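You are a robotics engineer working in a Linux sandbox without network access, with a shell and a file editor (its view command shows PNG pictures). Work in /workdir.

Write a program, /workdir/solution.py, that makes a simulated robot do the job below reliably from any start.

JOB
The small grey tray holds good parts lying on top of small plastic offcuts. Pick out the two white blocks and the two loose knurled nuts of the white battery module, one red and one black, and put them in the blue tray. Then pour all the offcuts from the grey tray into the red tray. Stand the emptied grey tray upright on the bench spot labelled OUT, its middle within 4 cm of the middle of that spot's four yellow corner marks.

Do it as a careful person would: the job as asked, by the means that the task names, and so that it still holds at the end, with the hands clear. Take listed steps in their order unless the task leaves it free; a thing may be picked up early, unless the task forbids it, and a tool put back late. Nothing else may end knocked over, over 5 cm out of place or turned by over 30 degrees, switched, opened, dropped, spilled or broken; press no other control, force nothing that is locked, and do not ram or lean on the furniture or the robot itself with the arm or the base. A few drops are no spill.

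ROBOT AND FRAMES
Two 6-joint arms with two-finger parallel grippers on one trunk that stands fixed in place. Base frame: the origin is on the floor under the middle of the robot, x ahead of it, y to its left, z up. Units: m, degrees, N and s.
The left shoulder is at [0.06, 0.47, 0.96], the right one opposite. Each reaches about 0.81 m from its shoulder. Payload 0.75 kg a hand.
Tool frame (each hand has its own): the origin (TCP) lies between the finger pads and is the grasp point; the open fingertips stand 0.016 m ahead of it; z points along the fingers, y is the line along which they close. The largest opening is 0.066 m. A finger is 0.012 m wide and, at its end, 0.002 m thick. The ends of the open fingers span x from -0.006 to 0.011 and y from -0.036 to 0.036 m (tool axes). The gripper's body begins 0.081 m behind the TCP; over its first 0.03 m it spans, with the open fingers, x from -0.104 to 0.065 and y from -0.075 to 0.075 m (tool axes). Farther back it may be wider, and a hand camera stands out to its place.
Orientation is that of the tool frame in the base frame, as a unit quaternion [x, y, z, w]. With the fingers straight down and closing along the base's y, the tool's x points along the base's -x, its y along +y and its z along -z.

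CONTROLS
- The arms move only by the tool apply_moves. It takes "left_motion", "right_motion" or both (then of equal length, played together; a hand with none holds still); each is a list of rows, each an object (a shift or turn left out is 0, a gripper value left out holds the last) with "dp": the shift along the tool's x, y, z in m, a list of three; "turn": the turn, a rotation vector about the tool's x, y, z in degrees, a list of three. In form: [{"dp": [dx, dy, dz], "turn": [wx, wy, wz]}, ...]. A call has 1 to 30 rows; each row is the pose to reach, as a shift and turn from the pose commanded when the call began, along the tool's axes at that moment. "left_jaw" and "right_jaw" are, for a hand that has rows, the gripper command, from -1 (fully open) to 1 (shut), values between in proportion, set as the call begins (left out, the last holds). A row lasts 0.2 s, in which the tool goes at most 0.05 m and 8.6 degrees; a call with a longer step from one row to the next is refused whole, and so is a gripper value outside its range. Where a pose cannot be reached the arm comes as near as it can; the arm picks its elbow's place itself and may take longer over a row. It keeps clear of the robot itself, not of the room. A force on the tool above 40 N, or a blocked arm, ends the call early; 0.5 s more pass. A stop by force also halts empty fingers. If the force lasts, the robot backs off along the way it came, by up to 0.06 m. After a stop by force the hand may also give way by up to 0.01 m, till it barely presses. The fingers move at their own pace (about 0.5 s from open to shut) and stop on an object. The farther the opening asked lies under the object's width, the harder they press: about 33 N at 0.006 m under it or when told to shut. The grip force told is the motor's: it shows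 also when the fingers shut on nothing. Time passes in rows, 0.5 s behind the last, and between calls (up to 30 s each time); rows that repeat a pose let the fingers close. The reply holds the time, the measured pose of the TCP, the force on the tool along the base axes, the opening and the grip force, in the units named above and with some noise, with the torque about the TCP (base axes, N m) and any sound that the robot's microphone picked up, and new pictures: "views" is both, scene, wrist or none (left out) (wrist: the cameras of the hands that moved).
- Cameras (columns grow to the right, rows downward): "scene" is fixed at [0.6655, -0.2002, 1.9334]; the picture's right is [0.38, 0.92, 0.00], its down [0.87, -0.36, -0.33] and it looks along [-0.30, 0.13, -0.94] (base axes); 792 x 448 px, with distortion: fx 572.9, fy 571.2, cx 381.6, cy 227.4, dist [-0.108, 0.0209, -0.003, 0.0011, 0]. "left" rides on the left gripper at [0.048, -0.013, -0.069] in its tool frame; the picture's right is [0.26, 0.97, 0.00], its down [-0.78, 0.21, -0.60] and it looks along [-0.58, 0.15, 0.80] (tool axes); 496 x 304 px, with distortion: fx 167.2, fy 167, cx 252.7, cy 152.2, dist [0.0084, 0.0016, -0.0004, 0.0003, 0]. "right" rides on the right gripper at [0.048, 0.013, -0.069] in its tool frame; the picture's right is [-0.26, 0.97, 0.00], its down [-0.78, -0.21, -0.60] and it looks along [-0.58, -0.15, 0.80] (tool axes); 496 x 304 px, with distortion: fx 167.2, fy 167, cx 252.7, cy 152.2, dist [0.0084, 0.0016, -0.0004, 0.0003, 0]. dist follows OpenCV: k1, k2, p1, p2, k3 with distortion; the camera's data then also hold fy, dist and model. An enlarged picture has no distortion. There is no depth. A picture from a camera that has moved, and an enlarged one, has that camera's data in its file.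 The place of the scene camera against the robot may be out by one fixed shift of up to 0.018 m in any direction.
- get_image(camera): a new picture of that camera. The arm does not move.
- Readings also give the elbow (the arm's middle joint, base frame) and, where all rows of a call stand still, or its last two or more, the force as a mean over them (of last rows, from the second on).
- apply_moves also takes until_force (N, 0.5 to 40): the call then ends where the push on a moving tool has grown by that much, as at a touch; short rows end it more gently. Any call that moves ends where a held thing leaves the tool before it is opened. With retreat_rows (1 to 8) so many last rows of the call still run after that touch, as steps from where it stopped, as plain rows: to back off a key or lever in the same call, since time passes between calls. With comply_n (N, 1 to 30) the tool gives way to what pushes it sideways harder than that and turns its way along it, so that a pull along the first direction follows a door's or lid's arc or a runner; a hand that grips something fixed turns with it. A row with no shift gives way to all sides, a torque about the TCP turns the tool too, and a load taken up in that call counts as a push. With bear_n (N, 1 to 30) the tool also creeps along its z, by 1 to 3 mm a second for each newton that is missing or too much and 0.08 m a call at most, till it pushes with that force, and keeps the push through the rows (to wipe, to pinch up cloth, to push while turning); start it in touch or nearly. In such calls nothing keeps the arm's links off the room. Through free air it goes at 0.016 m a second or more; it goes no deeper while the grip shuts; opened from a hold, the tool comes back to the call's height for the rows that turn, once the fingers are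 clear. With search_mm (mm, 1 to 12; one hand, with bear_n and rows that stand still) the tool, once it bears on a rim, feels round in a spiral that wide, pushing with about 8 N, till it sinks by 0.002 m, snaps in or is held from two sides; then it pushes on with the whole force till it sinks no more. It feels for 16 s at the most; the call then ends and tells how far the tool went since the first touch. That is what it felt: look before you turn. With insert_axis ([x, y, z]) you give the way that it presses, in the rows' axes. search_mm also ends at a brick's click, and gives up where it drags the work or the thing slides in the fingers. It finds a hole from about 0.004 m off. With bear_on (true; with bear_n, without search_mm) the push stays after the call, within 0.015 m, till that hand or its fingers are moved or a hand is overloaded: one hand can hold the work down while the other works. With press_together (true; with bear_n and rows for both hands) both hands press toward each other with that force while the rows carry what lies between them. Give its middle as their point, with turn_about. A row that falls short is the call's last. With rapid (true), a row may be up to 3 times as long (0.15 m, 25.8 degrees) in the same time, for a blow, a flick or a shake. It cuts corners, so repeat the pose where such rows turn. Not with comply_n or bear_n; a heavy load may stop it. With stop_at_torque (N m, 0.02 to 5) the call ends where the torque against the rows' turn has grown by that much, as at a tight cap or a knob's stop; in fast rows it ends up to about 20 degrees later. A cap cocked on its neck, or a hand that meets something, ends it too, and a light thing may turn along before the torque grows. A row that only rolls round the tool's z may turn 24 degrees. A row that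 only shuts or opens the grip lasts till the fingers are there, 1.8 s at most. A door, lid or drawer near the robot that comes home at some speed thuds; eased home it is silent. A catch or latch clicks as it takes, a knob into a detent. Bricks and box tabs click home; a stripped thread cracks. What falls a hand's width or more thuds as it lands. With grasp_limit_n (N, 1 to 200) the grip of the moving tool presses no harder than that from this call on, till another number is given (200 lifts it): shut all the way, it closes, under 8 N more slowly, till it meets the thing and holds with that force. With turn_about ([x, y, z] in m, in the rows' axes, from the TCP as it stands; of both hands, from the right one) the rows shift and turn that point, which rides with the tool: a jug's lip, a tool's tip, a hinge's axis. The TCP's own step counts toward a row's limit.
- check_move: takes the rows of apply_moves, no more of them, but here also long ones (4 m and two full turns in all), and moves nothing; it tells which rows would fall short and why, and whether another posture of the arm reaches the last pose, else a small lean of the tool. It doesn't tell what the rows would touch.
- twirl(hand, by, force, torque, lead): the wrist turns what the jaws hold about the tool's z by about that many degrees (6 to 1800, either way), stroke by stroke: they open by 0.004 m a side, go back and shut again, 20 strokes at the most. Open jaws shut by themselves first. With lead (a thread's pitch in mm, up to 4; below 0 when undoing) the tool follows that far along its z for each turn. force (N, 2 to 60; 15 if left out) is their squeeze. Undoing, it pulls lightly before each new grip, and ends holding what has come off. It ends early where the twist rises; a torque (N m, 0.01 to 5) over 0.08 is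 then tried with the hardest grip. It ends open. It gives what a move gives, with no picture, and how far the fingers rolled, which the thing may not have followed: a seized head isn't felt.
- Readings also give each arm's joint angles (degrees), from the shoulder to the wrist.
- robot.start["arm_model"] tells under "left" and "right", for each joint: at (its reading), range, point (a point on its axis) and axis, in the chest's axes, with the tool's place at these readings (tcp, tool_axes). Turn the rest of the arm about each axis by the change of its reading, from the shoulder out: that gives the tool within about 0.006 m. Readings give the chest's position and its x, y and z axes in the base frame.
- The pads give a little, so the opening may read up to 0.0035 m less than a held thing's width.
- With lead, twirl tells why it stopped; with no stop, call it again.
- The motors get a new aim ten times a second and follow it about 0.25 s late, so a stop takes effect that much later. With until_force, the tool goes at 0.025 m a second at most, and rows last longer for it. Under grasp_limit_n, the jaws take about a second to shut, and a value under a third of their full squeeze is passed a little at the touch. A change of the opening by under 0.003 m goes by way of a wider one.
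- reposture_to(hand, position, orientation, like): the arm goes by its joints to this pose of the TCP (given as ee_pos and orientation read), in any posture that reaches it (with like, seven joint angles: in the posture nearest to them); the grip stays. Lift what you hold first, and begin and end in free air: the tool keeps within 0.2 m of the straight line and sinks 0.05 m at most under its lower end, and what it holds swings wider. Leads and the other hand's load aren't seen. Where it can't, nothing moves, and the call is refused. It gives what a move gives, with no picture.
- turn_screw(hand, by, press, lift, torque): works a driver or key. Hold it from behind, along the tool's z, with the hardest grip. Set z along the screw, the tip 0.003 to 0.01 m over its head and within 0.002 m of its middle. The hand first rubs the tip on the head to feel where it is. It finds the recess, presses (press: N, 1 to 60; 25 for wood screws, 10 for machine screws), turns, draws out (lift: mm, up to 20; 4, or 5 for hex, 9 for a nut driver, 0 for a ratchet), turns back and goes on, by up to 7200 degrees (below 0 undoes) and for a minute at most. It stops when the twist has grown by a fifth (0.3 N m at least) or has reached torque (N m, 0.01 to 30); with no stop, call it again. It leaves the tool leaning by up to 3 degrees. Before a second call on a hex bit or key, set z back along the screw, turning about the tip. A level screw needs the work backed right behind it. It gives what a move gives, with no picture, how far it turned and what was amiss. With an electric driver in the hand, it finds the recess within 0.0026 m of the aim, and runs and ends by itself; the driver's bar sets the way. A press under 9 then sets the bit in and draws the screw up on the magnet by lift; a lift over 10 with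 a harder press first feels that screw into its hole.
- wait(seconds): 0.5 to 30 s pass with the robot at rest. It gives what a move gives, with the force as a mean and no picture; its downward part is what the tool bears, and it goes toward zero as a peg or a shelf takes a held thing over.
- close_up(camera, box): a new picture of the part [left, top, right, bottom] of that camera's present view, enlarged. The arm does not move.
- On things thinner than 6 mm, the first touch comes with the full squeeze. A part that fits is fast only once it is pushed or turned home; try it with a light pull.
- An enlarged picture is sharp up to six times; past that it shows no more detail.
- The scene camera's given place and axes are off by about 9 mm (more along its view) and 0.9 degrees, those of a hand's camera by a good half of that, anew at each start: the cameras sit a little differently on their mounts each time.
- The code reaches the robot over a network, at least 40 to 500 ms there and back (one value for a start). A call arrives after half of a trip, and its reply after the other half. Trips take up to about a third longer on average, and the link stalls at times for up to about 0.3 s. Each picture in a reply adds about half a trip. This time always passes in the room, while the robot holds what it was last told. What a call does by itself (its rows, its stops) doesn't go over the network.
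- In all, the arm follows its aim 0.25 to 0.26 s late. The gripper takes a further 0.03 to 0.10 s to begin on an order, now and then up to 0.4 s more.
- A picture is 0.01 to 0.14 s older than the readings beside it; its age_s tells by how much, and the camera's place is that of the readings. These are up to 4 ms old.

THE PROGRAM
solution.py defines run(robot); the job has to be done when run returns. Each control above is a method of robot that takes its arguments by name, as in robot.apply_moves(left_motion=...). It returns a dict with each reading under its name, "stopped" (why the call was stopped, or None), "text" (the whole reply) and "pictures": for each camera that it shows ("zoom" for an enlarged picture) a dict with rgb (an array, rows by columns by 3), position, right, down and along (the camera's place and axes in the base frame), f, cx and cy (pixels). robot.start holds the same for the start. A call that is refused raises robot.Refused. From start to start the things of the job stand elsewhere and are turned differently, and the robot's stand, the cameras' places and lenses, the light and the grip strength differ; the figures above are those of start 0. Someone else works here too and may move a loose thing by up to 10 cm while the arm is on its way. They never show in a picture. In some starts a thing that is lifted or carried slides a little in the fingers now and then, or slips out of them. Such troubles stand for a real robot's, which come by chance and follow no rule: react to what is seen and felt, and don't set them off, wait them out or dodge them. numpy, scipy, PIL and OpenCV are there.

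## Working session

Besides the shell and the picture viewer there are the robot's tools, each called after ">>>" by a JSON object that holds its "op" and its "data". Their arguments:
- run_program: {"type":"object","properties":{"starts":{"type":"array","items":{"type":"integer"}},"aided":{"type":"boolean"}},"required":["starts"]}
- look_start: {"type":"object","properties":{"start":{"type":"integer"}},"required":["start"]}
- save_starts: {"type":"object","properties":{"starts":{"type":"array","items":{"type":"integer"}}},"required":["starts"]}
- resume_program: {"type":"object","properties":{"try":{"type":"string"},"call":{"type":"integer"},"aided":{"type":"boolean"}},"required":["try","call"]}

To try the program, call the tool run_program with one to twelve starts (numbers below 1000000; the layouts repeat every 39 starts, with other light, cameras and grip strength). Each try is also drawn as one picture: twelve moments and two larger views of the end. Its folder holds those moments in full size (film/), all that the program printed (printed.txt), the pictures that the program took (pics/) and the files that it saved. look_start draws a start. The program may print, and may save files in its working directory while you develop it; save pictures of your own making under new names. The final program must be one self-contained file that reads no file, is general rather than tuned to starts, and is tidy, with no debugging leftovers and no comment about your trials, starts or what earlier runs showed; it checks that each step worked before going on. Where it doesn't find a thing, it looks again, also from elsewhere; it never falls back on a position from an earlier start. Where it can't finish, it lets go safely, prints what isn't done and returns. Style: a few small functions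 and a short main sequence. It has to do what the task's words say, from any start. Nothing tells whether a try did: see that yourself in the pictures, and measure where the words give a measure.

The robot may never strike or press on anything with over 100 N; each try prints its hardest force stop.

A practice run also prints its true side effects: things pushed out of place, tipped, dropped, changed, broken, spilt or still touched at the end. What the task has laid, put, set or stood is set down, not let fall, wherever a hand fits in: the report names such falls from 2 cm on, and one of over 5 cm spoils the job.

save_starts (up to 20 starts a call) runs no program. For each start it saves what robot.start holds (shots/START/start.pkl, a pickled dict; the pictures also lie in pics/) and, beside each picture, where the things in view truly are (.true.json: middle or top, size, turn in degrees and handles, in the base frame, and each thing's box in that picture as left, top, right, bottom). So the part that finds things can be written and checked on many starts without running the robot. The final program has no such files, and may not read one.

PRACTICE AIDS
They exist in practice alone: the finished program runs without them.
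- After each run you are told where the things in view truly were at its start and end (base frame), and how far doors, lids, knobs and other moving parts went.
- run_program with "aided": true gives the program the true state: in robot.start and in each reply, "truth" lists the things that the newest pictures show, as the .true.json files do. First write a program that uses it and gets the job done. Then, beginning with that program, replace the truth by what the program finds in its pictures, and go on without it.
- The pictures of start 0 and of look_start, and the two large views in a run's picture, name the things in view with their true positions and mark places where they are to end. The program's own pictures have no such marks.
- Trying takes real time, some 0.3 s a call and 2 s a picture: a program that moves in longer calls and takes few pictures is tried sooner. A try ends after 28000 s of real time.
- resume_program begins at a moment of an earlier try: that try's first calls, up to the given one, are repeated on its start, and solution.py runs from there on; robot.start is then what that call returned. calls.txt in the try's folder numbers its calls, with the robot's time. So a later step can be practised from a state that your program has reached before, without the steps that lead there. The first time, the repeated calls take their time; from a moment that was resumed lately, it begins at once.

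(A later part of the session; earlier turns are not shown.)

View /workdir/dev/m20.png

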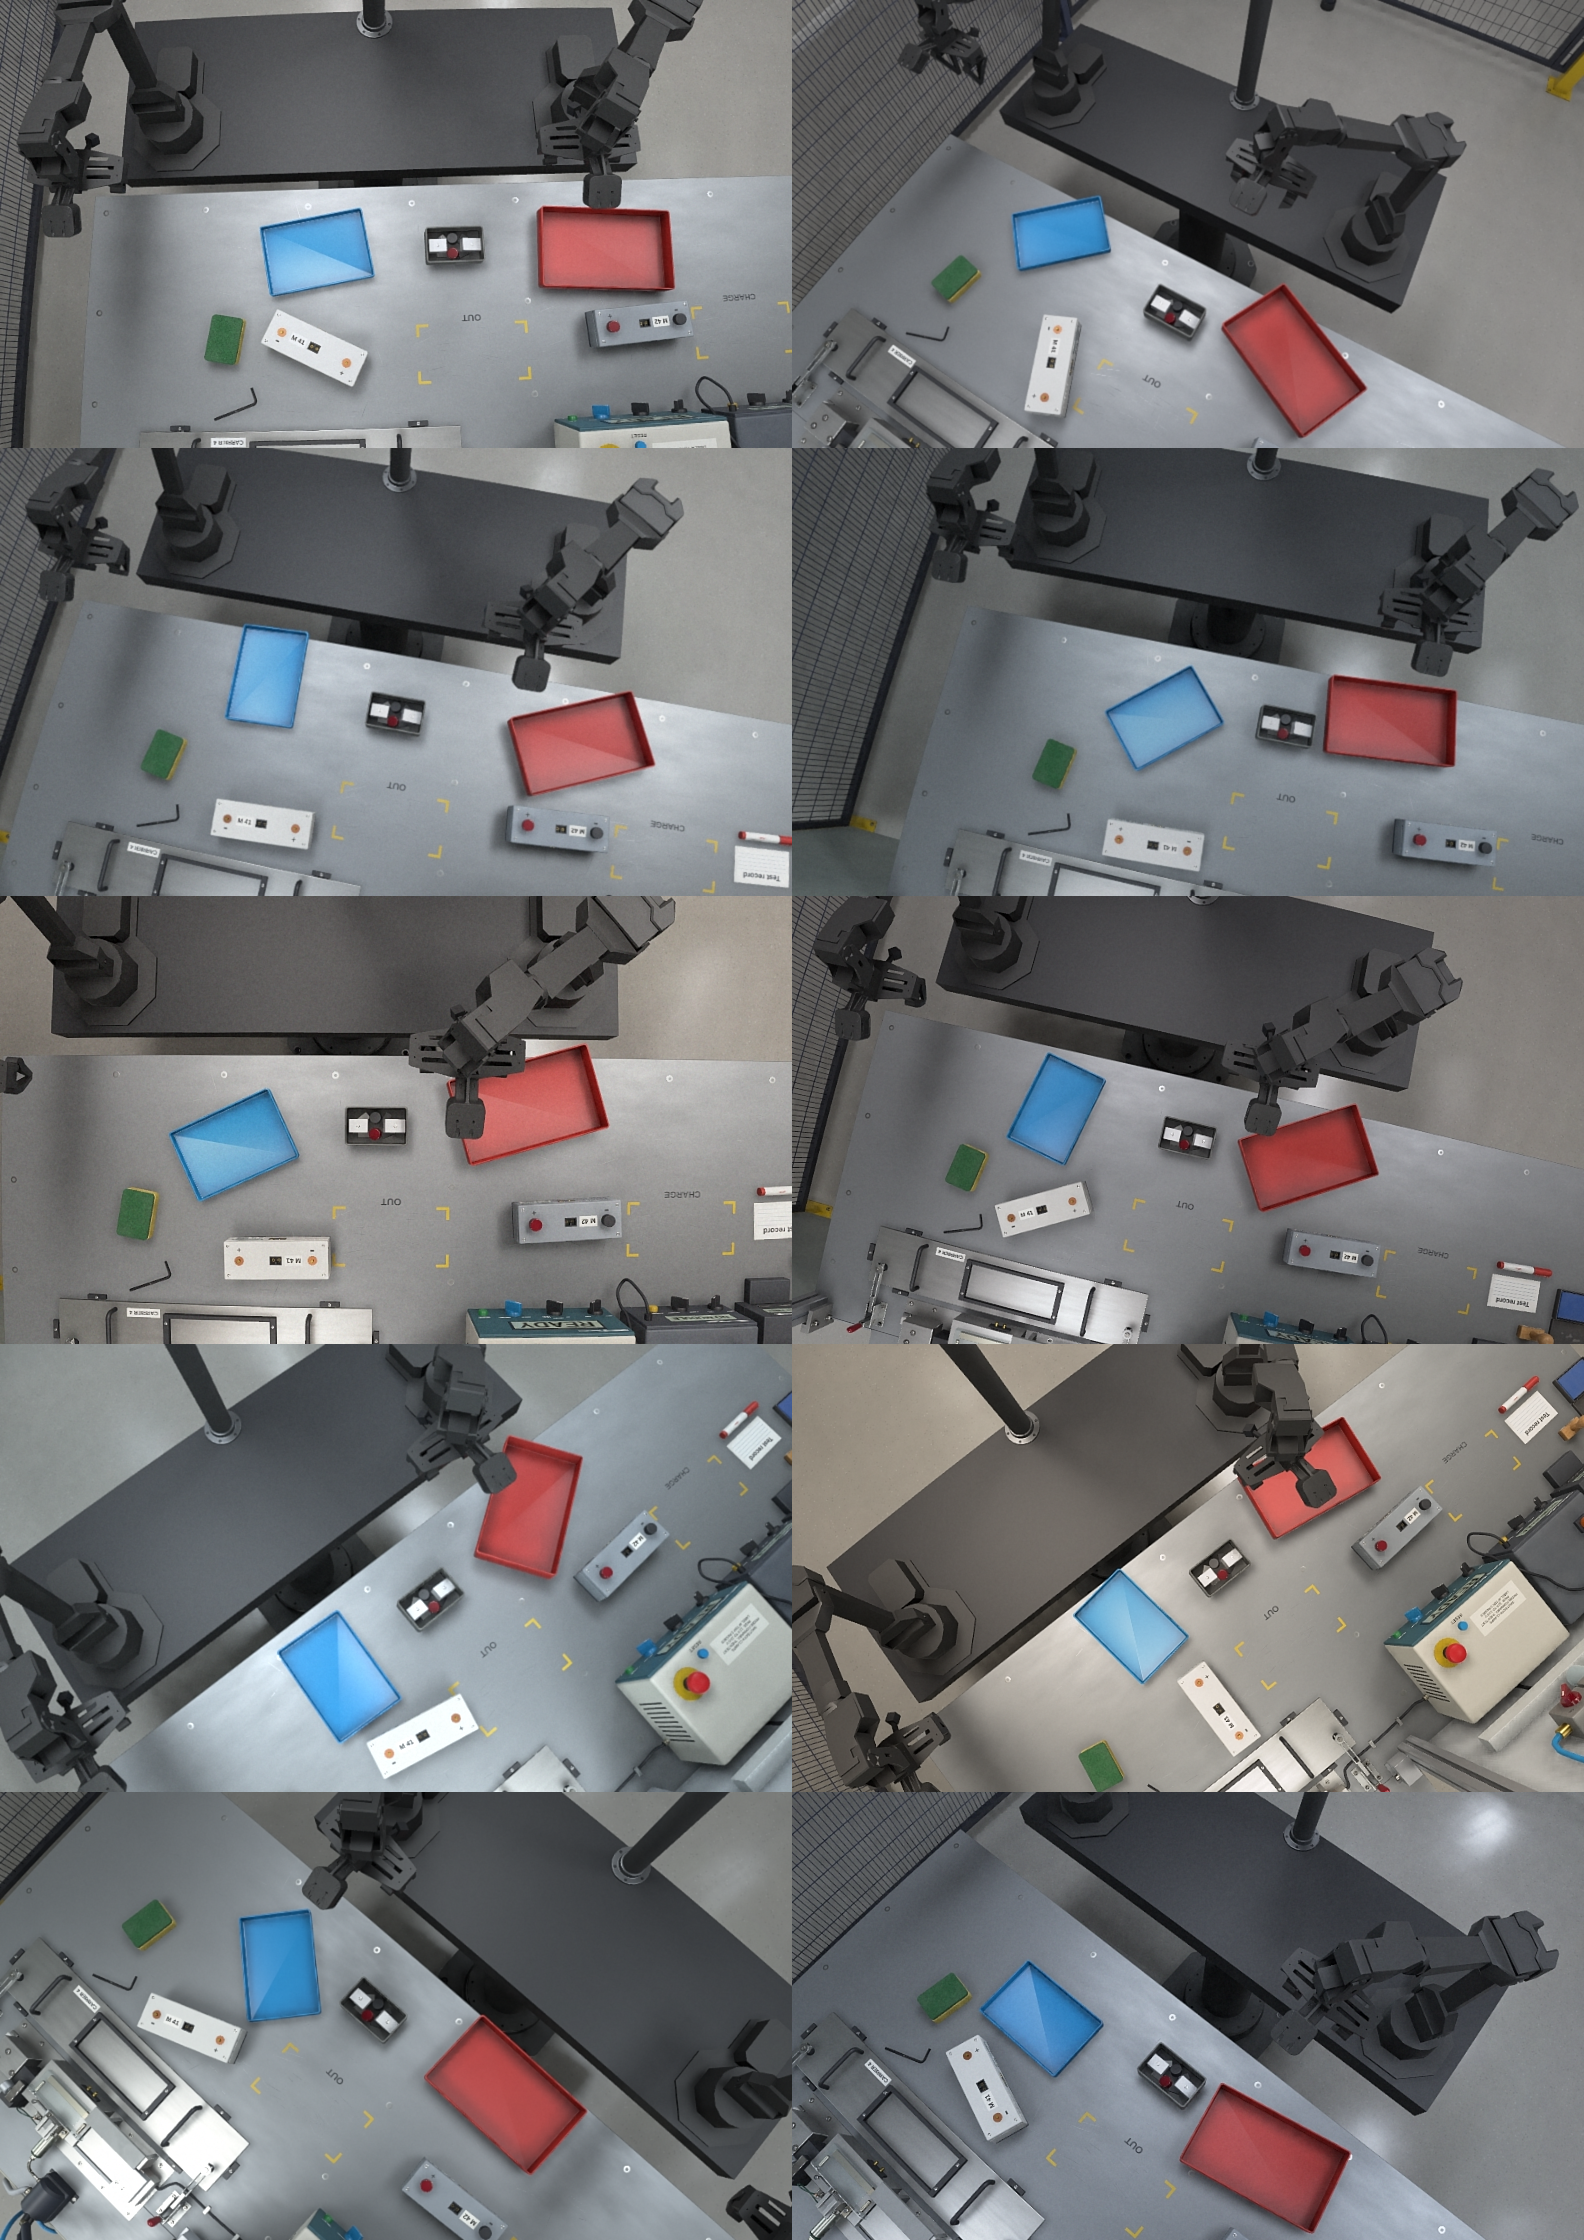

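View /workdir/dev/m30.png

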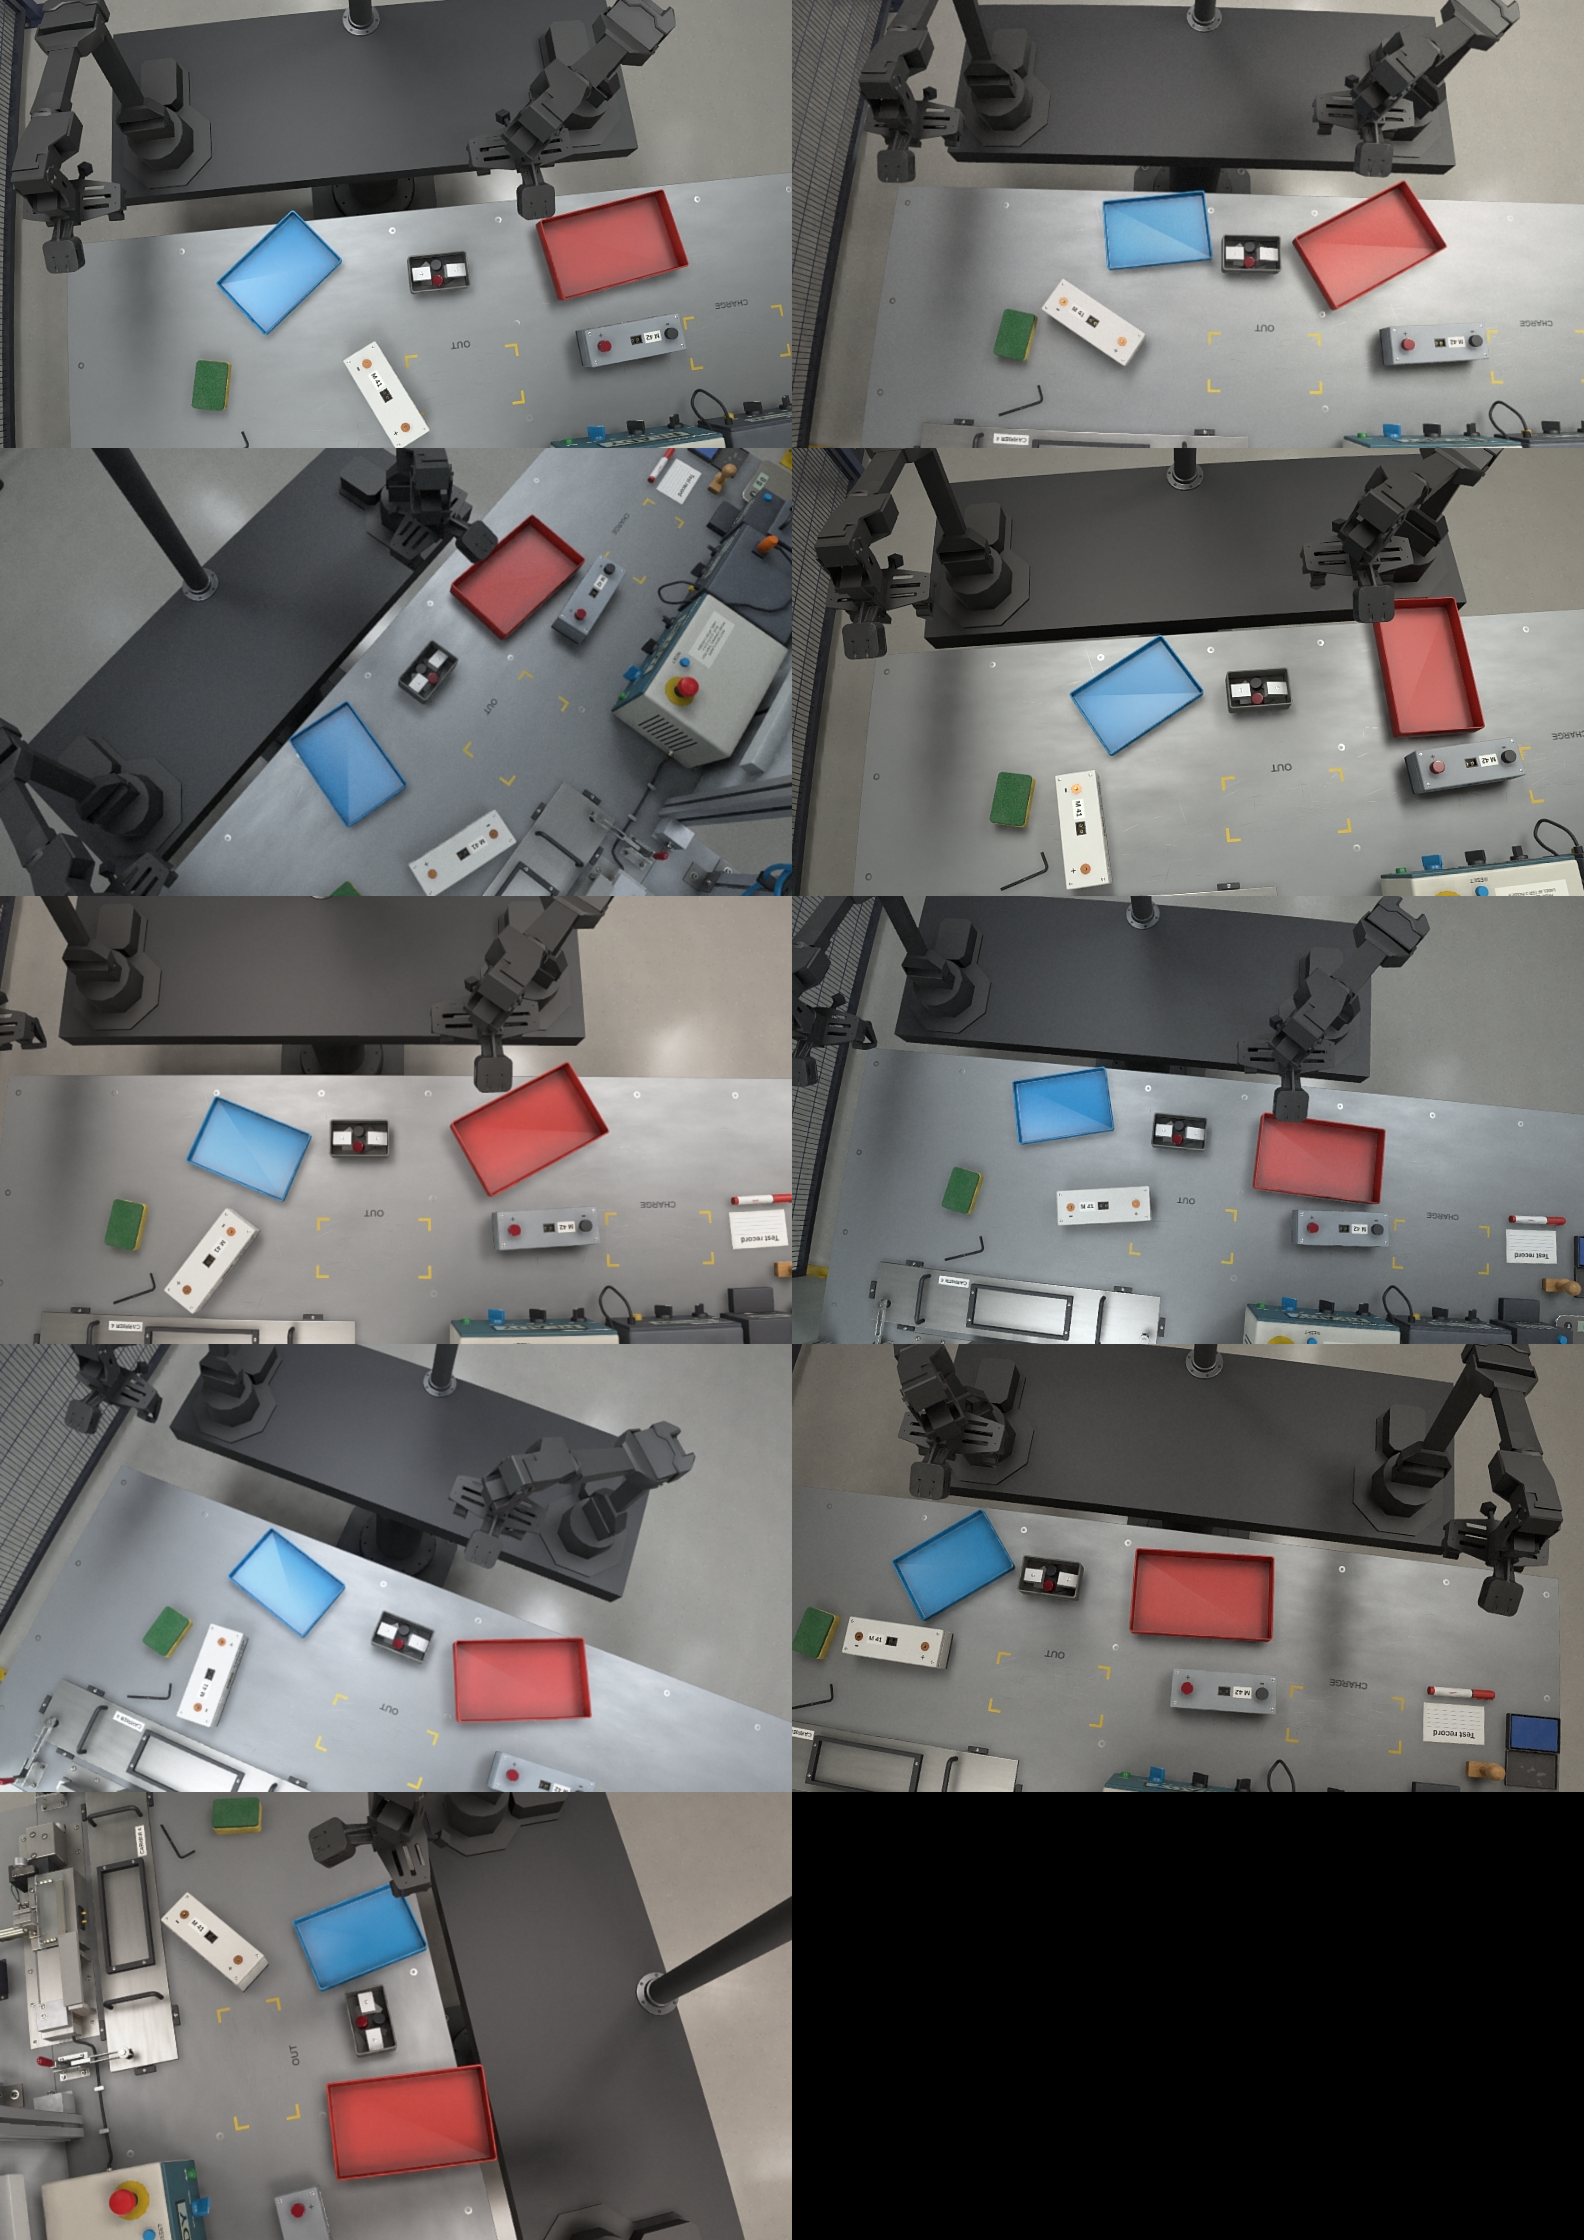

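```bash
cd /workdir; python3 -c "
import json,pickle,numpy as np
for i in range(39):
    t=json.load(open(f'shots/{i}/pics/000_scene.true.json'))['things']
    S=[x for x in t if x['name']=='scrap tray'][0]['centre']
    o=[]
    for x in t:
        if x['name'] in('spacer block','knurled terminal nut','plastic offcut') and abs(x['centre'][1]-S[1])<.1:
            c=np.array(x['centre'])-[S[0],S[1],0.88]
            o.append('%s(%d,%d,%d y%d t%d)'%(x['name'][0],*np.round(c*1000),x['yaw'],x['tilt']))
    if i<8 or i>35: print(i,' '.join(sorted(o)))
for i in (3,12,38,37):
  for cam in ('scene','left','right'):
    t=json.load(open(f'shots/{i}/pics/000_{cam}.true.json'))['things']
    for x in t:
        if x['name'] not in('spacer block','plastic offcut','scrap tray','reject tray'): print(i,cam,x)
"
python3 -c "
from PIL import Image
import json
W=Image.new('RGB',(400*4,400*2))
for j,i in enumerate([0,7,10,14,24,33,15,3]):
    t=json.load(open(f'shots/{i}/pics/000_scene.true.json'))['things']
    b=[x for x in t if x['name']=='scrap tray'][0]['box']
    cx,cy=(b[0]+b[2])//2,(b[1]+b[3])//2
    W.paste(Image.open(f'shots/{i}/pics/000_scene.png').crop((cx-45,cy-45,cx+45,cy+45)).resize((400,400),Image.BICUBIC),((j%4)*400,(j//4)*400))
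W.save('dev/a.png')
"
```

```text
0 k(-16,-1,14 y92 t16) k(16,-2,14 y89 t18) p(-15,-25,7 y130 t0) p(-15,20,7 y150 t0) p(15,-25,7 y90 t0) p(15,20,7 y110 t0) s(0,-34,20 y90 t0) s(0,35,18 y89 t13)
1 k(-16,-1,14 y92 t16) k(16,-2,14 y89 t18) p(-15,-25,7 y130 t0) p(-15,20,7 y150 t0) p(15,-25,7 y90 t0) p(15,20,7 y110 t0) s(0,-34,20 y90 t0) s(0,35,18 y89 t13)
2 k(-16,-1,14 y92 t16) k(16,-2,14 y89 t18) p(-15,-25,7 y130 t0) p(-15,20,7 y150 t0) p(15,-25,7 y90 t0) p(15,20,7 y110 t0) s(0,-34,20 y90 t0) s(0,35,18 y89 t13)
3 k(-16,-1,14 y92 t16) k(16,-2,14 y89 t18) p(-15,-25,7 y130 t0) p(-15,20,7 y150 t0) p(15,-25,7 y90 t0) p(15,20,7 y110 t0) s(0,-34,20 y90 t0) s(0,35,18 y89 t13)
4 k(-16,-1,14 y92 t16) k(16,-2,14 y89 t18) p(-15,-25,7 y130 t0) p(-15,20,7 y150 t0) p(15,-25,7 y90 t0) p(15,20,7 y110 t0) s(0,-34,20 y90 t0) s(0,35,18 y89 t13)
5 k(-16,-1,14 y92 t16) k(16,-2,14 y89 t18) p(-15,-25,7 y130 t0) p(-15,20,7 y150 t0) p(15,-25,7 y90 t0) p(15,20,7 y110 t0) s(0,-34,20 y90 t0) s(0,35,18 y89 t13)
6 k(-16,-1,14 y92 t16) k(16,-2,14 y89 t18) p(-15,-25,7 y130 t0) p(-15,20,7 y150 t0) p(15,-25,7 y90 t0) p(15,20,7 y110 t0) s(0,-34,20 y90 t0) s(0,35,18 y89 t13)
7 k(-16,-1,14 y92 t16) k(16,-2,14 y89 t18) p(-15,-25,7 y130 t0) p(-15,20,7 y150 t0) p(15,-25,7 y90 t0) p(15,20,7 y110 t0) s(0,-34,20 y90 t0) s(0,35,18 y89 t13)
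36 k(-16,-1,14 y92 t16) k(16,-2,14 y89 t18) p(-15,-25,7 y130 t0) p(-15,20,7 y150 t0) p(15,-25,7 y90 t0) p(15,20,7 y110 t0) s(0,-34,20 y90 t0) s(0,35,18 y89 t13)
37 k(-16,-1,14 y92 t16) k(16,-2,14 y89 t18) p(-15,-25,7 y130 t0) p(-15,20,7 y150 t0) p(15,-25,7 y90 t0) p(15,20,7 y110 t0) s(0,-34,20 y90 t0) s(0,35,18 y89 t13)
38 k(-16,-1,14 y92 t16) k(16,-2,14 y89 t18) p(-15,-25,7 y130 t0) p(-15,20,7 y150 t0) p(15,-25,7 y90 t0) p(15,20,7 y110 t0) s(0,-34,20 y90 t0) s(0,35,18 y89 t13)
3 scene {'name': 'busbar tray', 'top': [0.413, -0.44, 0.884], 'size': [0.214, 0.144], 'yaw': 91.0}
3 scene {'name': 'knurled terminal nut', 'centre': [0.436, -0.102, 0.894], 'size': [0.023, 0.023, 0.014], 'yaw': 89.0, 'tilt': 18, 'foot_top_z': [0.883, 0.905], 'box': [427, 237, 438, 248]}
3 scene {'name': 'knurled terminal nut', 'centre': [0.404, -0.101, 0.894], 'size': [0.023, 0.023, 0.014], 'yaw': 92.0, 'tilt': 16, 'foot_top_z': [0.883, 0.905], 'box': [417, 227, 428, 238]}
3 scene {'name': 'outfeed spot', 'top': [0.64, -0.07, 0.88], 'size': [0.22, 0.12], 'yaw': 90.0}
3 scene {'name': 'busbar tray', 'centre': [0.413, -0.44, 0.89], 'size': [0.22, 0.15, 0.02], 'yaw': 91.0, 'tilt': 0, 'foot_top_z': [0.88, 0.9], 'box': [254, 284, 377, 408]}
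3 scene {'name': 'knurled terminal nut', 'centre': [0.596, 0.34, 0.946], 'size': [0.023, 0.023, 0.014], 'yaw': -87.0, 'tilt': 0, 'foot_top_z': [0.939, 0.953], 'box': [606, 145, 618, 156]}
3 scene {'name': 'battery module', 'centre': [0.6, 0.27, 0.913], 'size': [0.2, 0.074, 0.066], 'yaw': -87.0, 'tilt': 0, 'foot_top_z': [0.88, 0.946], 'box': [550, 134, 630, 221]}
3 left {'name': 'busbar tray', 'top': [0.413, -0.44, 0.884], 'size': [0.214, 0.144], 'yaw': 91.0}
3 left {'name': 'knurled terminal nut', 'centre': [0.436, -0.102, 0.894], 'size': [0.023, 0.023, 0.014], 'yaw': 89.0, 'tilt': 18, 'foot_top_z': [0.883, 0.905]}
3 left {'name': 'knurled terminal nut', 'centre': [0.404, -0.101, 0.894], 'size': [0.023, 0.023, 0.014], 'yaw': 92.0, 'tilt': 16, 'foot_top_z': [0.883, 0.905]}
3 left {'name': 'outfeed spot', 'top': [0.64, -0.07, 0.88], 'size': [0.22, 0.12], 'yaw': 90.0}
3 left {'name': 'busbar tray', 'centre': [0.413, -0.44, 0.89], 'size': [0.22, 0.15, 0.02], 'yaw': 91.0, 'tilt': 0, 'foot_top_z': [0.88, 0.9]}
3 left {'name': 'knurled terminal nut', 'centre': [0.596, 0.34, 0.946], 'size': [0.023, 0.023, 0.014], 'yaw': -87.0, 'tilt': 0, 'foot_top_z': [0.939, 0.953], 'box': [162, 174, 174, 185]}
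3 left {'name': 'battery module', 'centre': [0.6, 0.27, 0.913], 'size': [0.2, 0.074, 0.066], 'yaw': -87.0, 'tilt': 0, 'foot_top_z': [0.88, 0.946], 'box': [89, 150, 188, 188]}
3 right {'name': 'busbar tray', 'top': [0.413, -0.44, 0.884], 'size': [0.214, 0.144], 'yaw': 91.0}
3 right {'name': 'knurled terminal nut', 'centre': [0.436, -0.102, 0.894], 'size': [0.023, 0.023, 0.014], 'yaw': 89.0, 'tilt': 18, 'foot_top_z': [0.883, 0.905]}
3 right {'name': 'knurled terminal nut', 'centre': [0.404, -0.101, 0.894], 'size': [0.023, 0.023, 0.014], 'yaw': 92.0, 'tilt': 16, 'foot_top_z': [0.883, 0.905]}
3 right {'name': 'outfeed spot', 'top': [0.64, -0.07, 0.88], 'size': [0.22, 0.12], 'yaw': 90.0}
3 right {'name': 'busbar tray', 'centre': [0.413, -0.44, 0.89], 'size': [0.22, 0.15, 0.02], 'yaw': 91.0, 'tilt': 0, 'foot_top_z': [0.88, 0.9], 'box': [125, 109, 233, 171]}
3 right {'name': 'knurled terminal nut', 'centre': [0.596, 0.34, 0.946], 'size': [0.023, 0.023, 0.014], 'yaw': -87.0, 'tilt': 0, 'foot_top_z': [0.939, 0.953]}
3 right {'name': 'battery module', 'centre': [0.6, 0.27, 0.913], 'size': [0.2, 0.074, 0.066], 'yaw': -87.0, 'tilt': 0, 'foot_top_z': [0.88, 0.946], 'box': [487, 116, 508, 122]}
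12 scene {'name': 'busbar tray', 'top': [0.323, -0.13, 0.884], 'size': [0.214, 0.144], 'yaw': -70.0}
12 scene {'name': 'knurled terminal nut', 'centre': [0.386, 0.148, 0.894], 'size': [0.023, 0.023, 0.014], 'yaw': 89.0, 'tilt': 18, 'foot_top_z': [0.883, 0.905], 'box': [436, 268, 448, 279]}
12 scene {'name': 'knurled terminal nut', 'centre': [0.354, 0.149, 0.894], 'size': [0.023, 0.023, 0.014], 'yaw': 92.0, 'tilt': 16, 'foot_top_z': [0.883, 0.905], 'box': [430, 254, 442, 266]}
12 scene {'name': 'outfeed spot', 'top': [0.59, 0.18, 0.88], 'size': [0.22, 0.12], 'yaw': 90.0}
12 scene {'name': 'knurled terminal nut', 'centre': [0.554, 0.45, 0.946], 'size': [0.023, 0.023, 0.014], 'yaw': -87.0, 'tilt': 0, 'foot_top_z': [0.939, 0.953], 'box': [605, 276, 618, 288]}
12 scene {'name': 'sponge', 'centre': [0.55, -0.325, 0.896], 'corners': [[0.501, -0.347, 0.883], [0.589, -0.362, 0.883], [0.599, -0.303, 0.897], [0.511, -0.288, 0.909]], 'top_z': 0.912, 'box': [244, 415, 286, 471]}
12 scene {'name': 'battery module', 'centre': [0.55, 0.52, 0.913], 'size': [0.2, 0.074, 0.066], 'yaw': -87.0, 'tilt': 0, 'foot_top_z': [0.88, 0.946], 'box': [579, 232, 683, 308]}
12 scene {'name': 'busbar tray', 'centre': [0.323, -0.13, 0.89], 'size': [0.22, 0.15, 0.02], 'yaw': -70.0, 'tilt': 0, 'foot_top_z': [0.88, 0.9], 'box': [247, 241, 372, 364]}
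12 left {'name': 'busbar tray', 'top': [0.323, -0.13, 0.884], 'size': [0.214, 0.144], 'yaw': -70.0}
12 left {'name': 'knurled terminal nut', 'centre': [0.386, 0.148, 0.894], 'size': [0.023, 0.023, 0.014], 'yaw': 89.0, 'tilt': 18, 'foot_top_z': [0.883, 0.905], 'box': [187, 84, 200, 96]}
12 left {'name': 'knurled terminal nut', 'centre': [0.354, 0.149, 0.894], 'size': [0.023, 0.023, 0.014], 'yaw': 92.0, 'tilt': 16, 'foot_top_z': [0.883, 0.905], 'box': [187, 68, 201, 81]}
12 left {'name': 'outfeed spot', 'top': [0.59, 0.18, 0.88], 'size': [0.22, 0.12], 'yaw': 90.0}
12 left {'name': 'knurled terminal nut', 'centre': [0.554, 0.45, 0.946], 'size': [0.023, 0.023, 0.014], 'yaw': -87.0, 'tilt': 0, 'foot_top_z': [0.939, 0.953], 'box': [295, 182, 305, 192]}
12 left {'name': 'sponge', 'centre': [0.55, -0.325, 0.896], 'corners': [[0.501, -0.347, 0.883], [0.589, -0.362, 0.883], [0.599, -0.303, 0.897], [0.511, -0.288, 0.909]], 'top_z': 0.912, 'box': [-2, 91, 12, 108]}
12 left {'name': 'battery module', 'centre': [0.55, 0.52, 0.913], 'size': [0.2, 0.074, 0.066], 'yaw': -87.0, 'tilt': 0, 'foot_top_z': [0.88, 0.946], 'box': [283, 159, 354, 202]}
12 left {'name': 'busbar tray', 'centre': [0.323, -0.13, 0.89], 'size': [0.22, 0.15, 0.02], 'yaw': -70.0, 'tilt': 0, 'foot_top_z': [0.88, 0.9], 'box': [-6, -7, 120, 70]}
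12 right {'name': 'busbar tray', 'top': [0.323, -0.13, 0.884], 'size': [0.214, 0.144], 'yaw': -70.0}
12 right {'name': 'knurled terminal nut', 'centre': [0.386, 0.148, 0.894], 'size': [0.023, 0.023, 0.014], 'yaw': 89.0, 'tilt': 18, 'foot_top_z': [0.883, 0.905]}
12 right {'name': 'knurled terminal nut', 'centre': [0.354, 0.149, 0.894], 'size': [0.023, 0.023, 0.014], 'yaw': 92.0, 'tilt': 16, 'foot_top_z': [0.883, 0.905]}
12 right {'name': 'outfeed spot', 'top': [0.59, 0.18, 0.88], 'size': [0.22, 0.12], 'yaw': 90.0}
12 right {'name': 'knurled terminal nut', 'centre': [0.554, 0.45, 0.946], 'size': [0.023, 0.023, 0.014], 'yaw': -87.0, 'tilt': 0, 'foot_top_z': [0.939, 0.953]}
12 right {'name': 'sponge', 'centre': [0.55, -0.325, 0.896], 'corners': [[0.501, -0.347, 0.883], [0.589, -0.362, 0.883], [0.599, -0.303, 0.897], [0.511, -0.288, 0.909]], 'top_z': 0.912, 'box': [325, 151, 347, 180]}
12 right {'name': 'battery module', 'centre': [0.55, 0.52, 0.913], 'size': [0.2, 0.074, 0.066], 'yaw': -87.0, 'tilt': 0, 'foot_top_z': [0.88, 0.946]}
12 right {'name': 'busbar tray', 'centre': [0.323, -0.13, 0.89], 'size': [0.22, 0.15, 0.02], 'yaw': -70.0, 'tilt': 0, 'foot_top_z': [0.88, 0.9], 'box': [410, -7, 512, 105]}
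38 scene {'name': 'busbar tray', 'top': [0.356, -0.221, 0.884], 'size': [0.214, 0.144], 'yaw': -169.0}
38 scene {'name': 'knurled terminal nut', 'centre': [0.386, -0.052, 0.894], 'size': [0.023, 0.023, 0.014], 'yaw': 89.0, 'tilt': 18, 'foot_top_z': [0.883, 0.905], 'box': [355, 224, 369, 238]}
38 scene {'name': 'knurled terminal nut', 'centre': [0.354, -0.051, 0.894], 'size': [0.023, 0.023, 0.014], 'yaw': 92.0, 'tilt': 16, 'foot_top_z': [0.883, 0.905], 'box': [372, 220, 385, 235]}
38 scene {'name': 'outfeed spot', 'top': [0.59, -0.02, 0.88], 'size': [0.22, 0.12], 'yaw': 90.0}
38 scene {'name': 'busbar tray', 'centre': [0.356, -0.221, 0.89], 'size': [0.22, 0.15, 0.02], 'yaw': -169.0, 'tilt': 0, 'foot_top_z': [0.88, 0.9], 'box': [293, 91, 428, 200]}
38 scene {'name': 'knurled terminal nut', 'centre': [0.546, 0.39, 0.946], 'size': [0.023, 0.023, 0.014], 'yaw': -87.0, 'tilt': 0, 'foot_top_z': [0.939, 0.953]}
38 scene {'name': 'battery module', 'centre': [0.55, 0.32, 0.913], 'size': [0.2, 0.074, 0.066], 'yaw': -87.0, 'tilt': 0, 'foot_top_z': [0.88, 0.946], 'box': [274, 393, 339, 473]}
38 scene {'name': 'knurled terminal nut', 'centre': [0.554, 0.25, 0.946], 'size': [0.023, 0.023, 0.014], 'yaw': -87.0, 'tilt': 0, 'foot_top_z': [0.939, 0.953], 'box': [290, 411, 306, 426]}
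38 left {'name': 'busbar tray', 'top': [0.356, -0.221, 0.884], 'size': [0.214, 0.144], 'yaw': -169.0}
38 left {'name': 'knurled terminal nut', 'centre': [0.386, -0.052, 0.894], 'size': [0.023, 0.023, 0.014], 'yaw': 89.0, 'tilt': 18, 'foot_top_z': [0.883, 0.905]}
38 left {'name': 'knurled terminal nut', 'centre': [0.354, -0.051, 0.894], 'size': [0.023, 0.023, 0.014], 'yaw': 92.0, 'tilt': 16, 'foot_top_z': [0.883, 0.905]}
38 left {'name': 'outfeed spot', 'top': [0.59, -0.02, 0.88], 'size': [0.22, 0.12], 'yaw': 90.0}
38 left {'name': 'busbar tray', 'centre': [0.356, -0.221, 0.89], 'size': [0.22, 0.15, 0.02], 'yaw': -169.0, 'tilt': 0, 'foot_top_z': [0.88, 0.9]}
38 left {'name': 'knurled terminal nut', 'centre': [0.546, 0.39, 0.946], 'size': [0.023, 0.023, 0.014], 'yaw': -87.0, 'tilt': 0, 'foot_top_z': [0.939, 0.953], 'box': [186, 166, 198, 177]}
38 left {'name': 'battery module', 'centre': [0.55, 0.32, 0.913], 'size': [0.2, 0.074, 0.066], 'yaw': -87.0, 'tilt': 0, 'foot_top_z': [0.88, 0.946], 'box': [113, 140, 210, 182]}
38 left {'name': 'knurled terminal nut', 'centre': [0.554, 0.25, 0.946], 'size': [0.023, 0.023, 0.014], 'yaw': -87.0, 'tilt': 0, 'foot_top_z': [0.939, 0.953]}
38 right {'name': 'busbar tray', 'top': [0.356, -0.221, 0.884], 'size': [0.214, 0.144], 'yaw': -169.0}
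38 right {'name': 'knurled terminal nut', 'centre': [0.386, -0.052, 0.894], 'size': [0.023, 0.023, 0.014], 'yaw': 89.0, 'tilt': 18, 'foot_top_z': [0.883, 0.905], 'box': [324, 91, 336, 104]}
38 right {'name': 'knurled terminal nut', 'centre': [0.354, -0.051, 0.894], 'size': [0.023, 0.023, 0.014], 'yaw': 92.0, 'tilt': 16, 'foot_top_z': [0.883, 0.905], 'box': [325, 75, 338, 88]}
38 right {'name': 'outfeed spot', 'top': [0.59, -0.02, 0.88], 'size': [0.22, 0.12], 'yaw': 90.0}
38 right {'name': 'busbar tray', 'centre': [0.356, -0.221, 0.89], 'size': [0.22, 0.15, 0.02], 'yaw': -169.0, 'tilt': 0, 'foot_top_z': [0.88, 0.9], 'box': [190, 24, 296, 151]}
38 right {'name': 'knurled terminal nut', 'centre': [0.546, 0.39, 0.946], 'size': [0.023, 0.023, 0.014], 'yaw': -87.0, 'tilt': 0, 'foot_top_z': [0.939, 0.953]}
38 right {'name': 'battery module', 'centre': [0.55, 0.32, 0.913], 'size': [0.2, 0.074, 0.066], 'yaw': -87.0, 'tilt': 0, 'foot_top_z': [0.88, 0.946]}
38 right {'name': 'knurled terminal nut', 'centre': [0.554, 0.25, 0.946], 'size': [0.023, 0.023, 0.014], 'yaw': -87.0, 'tilt': 0, 'foot_top_z': [0.939, 0.953]}
37 scene {'name': 'busbar tray', 'top': [0.366, -0.463, 0.884], 'size': [0.214, 0.144], 'yaw': -51.0}
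37 scene {'name': 'knurled terminal nut', 'centre': [0.386, -0.252, 0.894], 'size': [0.023, 0.023, 0.014], 'yaw': 89.0, 'tilt': 18, 'foot_top_z': [0.883, 0.905], 'box': [251, 236, 264, 249]}
37 scene {'name': 'knurled terminal nut', 'centre': [0.354, -0.251, 0.894], 'size': [0.023, 0.023, 0.014], 'yaw': 92.0, 'tilt': 16, 'foot_top_z': [0.883, 0.905], 'box': [254, 221, 267, 234]}
37 scene {'name': 'outfeed spot', 'top': [0.59, -0.22, 0.88], 'size': [0.22, 0.12], 'yaw': 90.0}
37 scene {'name': 'marker pen', 'centre': [0.499, 0.6, 0.889], 'size': [0.135, 0.02, 0.018], 'yaw': 92.0, 'tilt': 0, 'foot_top_z': [0.88, 0.898], 'box': [635, 341, 703, 358]}
37 scene {'name': 'busbar tray', 'centre': [0.366, -0.463, 0.89], 'size': [0.22, 0.15, 0.02], 'yaw': -51.0, 'tilt': 0, 'foot_top_z': [0.88, 0.9], 'box': [100, 165, 224, 278]}
37 scene {'name': 'index card', 'centre': [0.56, 0.59, 0.881], 'size': [0.127, 0.076, 0.002], 'yaw': -88.0, 'tilt': 0, 'foot_top_z': [0.88, 0.882], 'box': [630, 356, 694, 403]}
37 scene {'name': 'knurled terminal nut', 'centre': [0.546, 0.19, 0.946], 'size': [0.023, 0.023, 0.014], 'yaw': -87.0, 'tilt': 0, 'foot_top_z': [0.939, 0.953], 'box': [463, 343, 476, 356]}
37 left {'name': 'busbar tray', 'top': [0.366, -0.463, 0.884], 'size': [0.214, 0.144], 'yaw': -51.0}
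37 left {'name': 'knurled terminal nut', 'centre': [0.386, -0.252, 0.894], 'size': [0.023, 0.023, 0.014], 'yaw': 89.0, 'tilt': 18, 'foot_top_z': [0.883, 0.905]}
37 left {'name': 'knurled terminal nut', 'centre': [0.354, -0.251, 0.894], 'size': [0.023, 0.023, 0.014], 'yaw': 92.0, 'tilt': 16, 'foot_top_z': [0.883, 0.905]}
37 left {'name': 'outfeed spot', 'top': [0.59, -0.22, 0.88], 'size': [0.22, 0.12], 'yaw': 90.0}
37 left {'name': 'marker pen', 'centre': [0.499, 0.6, 0.889], 'size': [0.135, 0.02, 0.018], 'yaw': 92.0, 'tilt': 0, 'foot_top_z': [0.88, 0.898], 'box': [256, 147, 308, 159]}
37 left {'name': 'busbar tray', 'centre': [0.366, -0.463, 0.89], 'size': [0.22, 0.15, 0.02], 'yaw': -51.0, 'tilt': 0, 'foot_top_z': [0.88, 0.9]}
37 left {'name': 'index card', 'centre': [0.56, 0.59, 0.881], 'size': [0.127, 0.076, 0.002], 'yaw': -88.0, 'tilt': 0, 'foot_top_z': [0.88, 0.882], 'box': [249, 156, 297, 179]}
37 left {'name': 'knurled terminal nut', 'centre': [0.546, 0.19, 0.946], 'size': [0.023, 0.023, 0.014], 'yaw': -87.0, 'tilt': 0, 'foot_top_z': [0.939, 0.953]}
37 right {'name': 'busbar tray', 'top': [0.366, -0.463, 0.884], 'size': [0.214, 0.144], 'yaw': -51.0}
37 right {'name': 'knurled terminal nut', 'centre': [0.386, -0.252, 0.894], 'size': [0.023, 0.023, 0.014], 'yaw': 89.0, 'tilt': 18, 'foot_top_z': [0.883, 0.905], 'box': [301, 97, 311, 108]}
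37 right {'name': 'knurled terminal nut', 'centre': [0.354, -0.251, 0.894], 'size': [0.023, 0.023, 0.014], 'yaw': 92.0, 'tilt': 16, 'foot_top_z': [0.883, 0.905], 'box': [301, 84, 312, 96]}
37 right {'name': 'outfeed spot', 'top': [0.59, -0.22, 0.88], 'size': [0.22, 0.12], 'yaw': 90.0}
37 right {'name': 'marker pen', 'centre': [0.499, 0.6, 0.889], 'size': [0.135, 0.02, 0.018], 'yaw': 92.0, 'tilt': 0, 'foot_top_z': [0.88, 0.898]}
37 right {'name': 'busbar tray', 'centre': [0.366, -0.463, 0.89], 'size': [0.22, 0.15, 0.02], 'yaw': -51.0, 'tilt': 0, 'foot_top_z': [0.88, 0.9], 'box': [177, 57, 270, 158]}
37 right {'name': 'index card', 'centre': [0.56, 0.59, 0.881], 'size': [0.127, 0.076, 0.002], 'yaw': -88.0, 'tilt': 0, 'foot_top_z': [0.88, 0.882]}
37 right {'name': 'knurled terminal nut', 'centre': [0.546, 0.19, 0.946], 'size': [0.023, 0.023, 0.014], 'yaw': -87.0, 'tilt': 0, 'foot_top_z': [0.939, 0.953]}
```

View /workdir/dev/a.png

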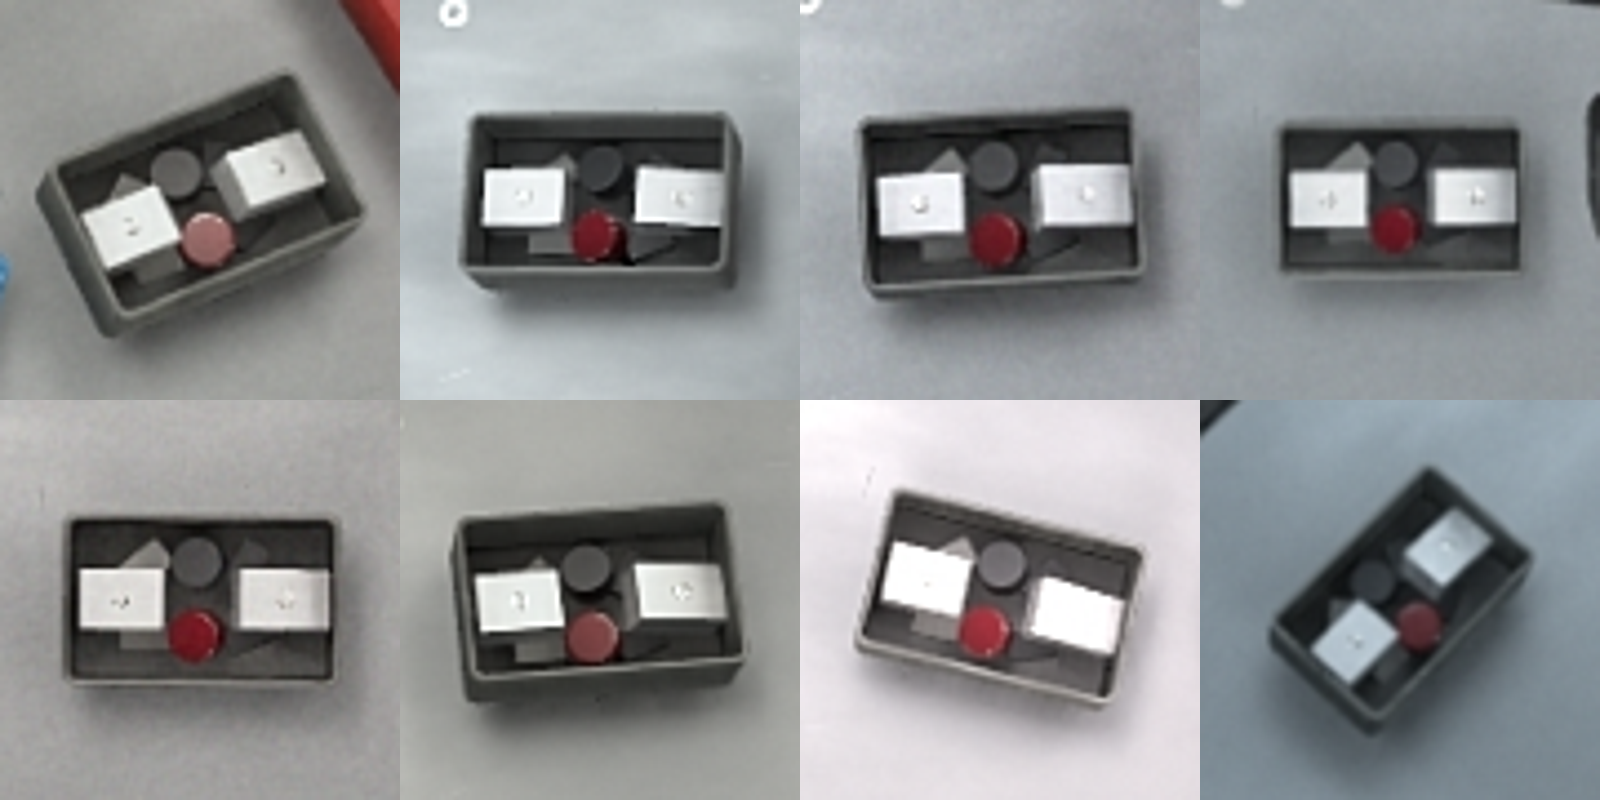

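```bash
cd /workdir; cat > dev/probe_lib.py <<'EOF'
import numpy as np, pickle, time
from scipy.spatial.transform import Rotation as Rot
LOG=[]
class P:
    def __init__(s, robot):
        s.r=robot; s.last=robot.start; LOG.append(('start',robot.start))
    def call(s,name,tag='',**k):
        o=getattr(s.r,name)(**k)
        LOG.append((name+':'+tag,o))
        if 'left_ee_pos' in o: s.last=o
        return o
    def pose(s,h):
        return np.array(s.last[h+'_ee_pos']), Rot.from_quat(s.last[h+'_orientation'])
    def move(s,h,p,R,tag='',step=0.03,hold=1,**k):
        p0,R0=s.pose(h)
        dp=R0.inv().apply(np.array(p)-p0); w=(R0.inv()*R).as_rotvec(degrees=True)
        n=int(max(1,np.ceil(np.linalg.norm(dp)/step),np.ceil(np.linalg.norm(w)/8)))
        rows=[{'dp':list(dp*i/n),'turn':list(w*i/n)} for i in range(1,n+1)]
        rows+= [rows[-1]]*hold
        o=s.call('apply_moves',tag,**{h+'_motion':rows},**k)
        p1,R1=s.pose(h)
        print(tag,'t',o['clock'],'err mm',np.round((p1-p)*1000,1),'deg',np.round((R1*R.inv()).as_rotvec(degrees=True),1),'F',o[h+'_ft_force'],'q',o[h+'_joint angles'],o['stopped'])
        return o
    def save(s):
        pickle.dump(LOG,open('log.pkl','wb'))
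DOWN=Rot.from_quat([0,1,0,0])
def tool(head=0,tilt=0,roll=0):
    return Rot.from_euler('z',head,degrees=True)*Rot.from_euler('y',-tilt,degrees=True)*DOWN*Rot.from_euler('z',roll,degrees=True)
def proj(pic,X):
    d=np.array(X)-pic['position']; z=d@pic['along']
    return np.array([pic['cx']+pic['f']*(d@pic['right'])/z, pic['cy']+pic['f']*(d@pic['down'])/z])
EOF
cat dev/probe_lib.py > solution.py; cat >> solution.py <<'EOF'
def run(robot):
    s=P(robot)
    sc=robot.start['pictures']['scene']
    c=proj(sc,[0.47,0.15,0.9])
    o=s.call('close_up','tray',camera='scene',box=[int(c[0]-60),int(c[1]-50),int(c[0]+60),int(c[1]+50)])
    print(o['text']); print({k:(v if k!='rgb' else v.shape) for k,v in o['pictures']['zoom'].items()}, o.keys())
    for z in (1.05,1.0,0.96):
        s.move('left',[0.47,0.15,z],tool(0),'z%.2f'%z)
        s.move('left',[0.47,0.15,z],tool(0),'z%.2f b'%z)
        o=s.move('left',[0.47,0.15,z],tool(0),'z%.2f c'%z,views='wrist')
        o=s.call('close_up','z%.2f'%z,camera='left',box=[130,30,380,200])
        print({k:(v if k!='rgb' else v.shape) for k,v in o['pictures']['zoom'].items()})
    s.move('left',[0.47,0.15,0.96],tool(-90),'turn')
    s.move('left',[0.47,0.15,0.96],tool(-90),'turn',left_jaw=-0.2,hold=3,views='wrist')
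    print(s.last['text'])
    s.call('close_up','turned',camera='left',box=[130,30,380,200])
    s.move('left',[0.35,0.3,1.15],tool(0),'back')
    for roll in (0,90):
        s.move('right',[0.55,-0.2,1.15],tool(30,85,roll),'side')
        s.move('right',[0.55,-0.2,1.15],tool(30,85,roll),'side')
        p,R=s.pose('right'); c=proj(sc,p+R.apply([0,0,-0.09]))
        s.call('close_up','side%d'%roll,camera='scene',box=[int(c[0]-130),int(c[1]-120),int(c[0]+130),int(c[1]+120)])
    o=s.call('check_move',left_motion=[{'dp':[-0.5,0,0]}]); print(o)
    p,R=s.pose('left')
    o=s.call('reposture_to',hand='left',position=[0.35,0.35,1.15],orientation=[0,1,0,0]); print(o['text'])
    s.save()
EOF
```

```text
(no output)
```

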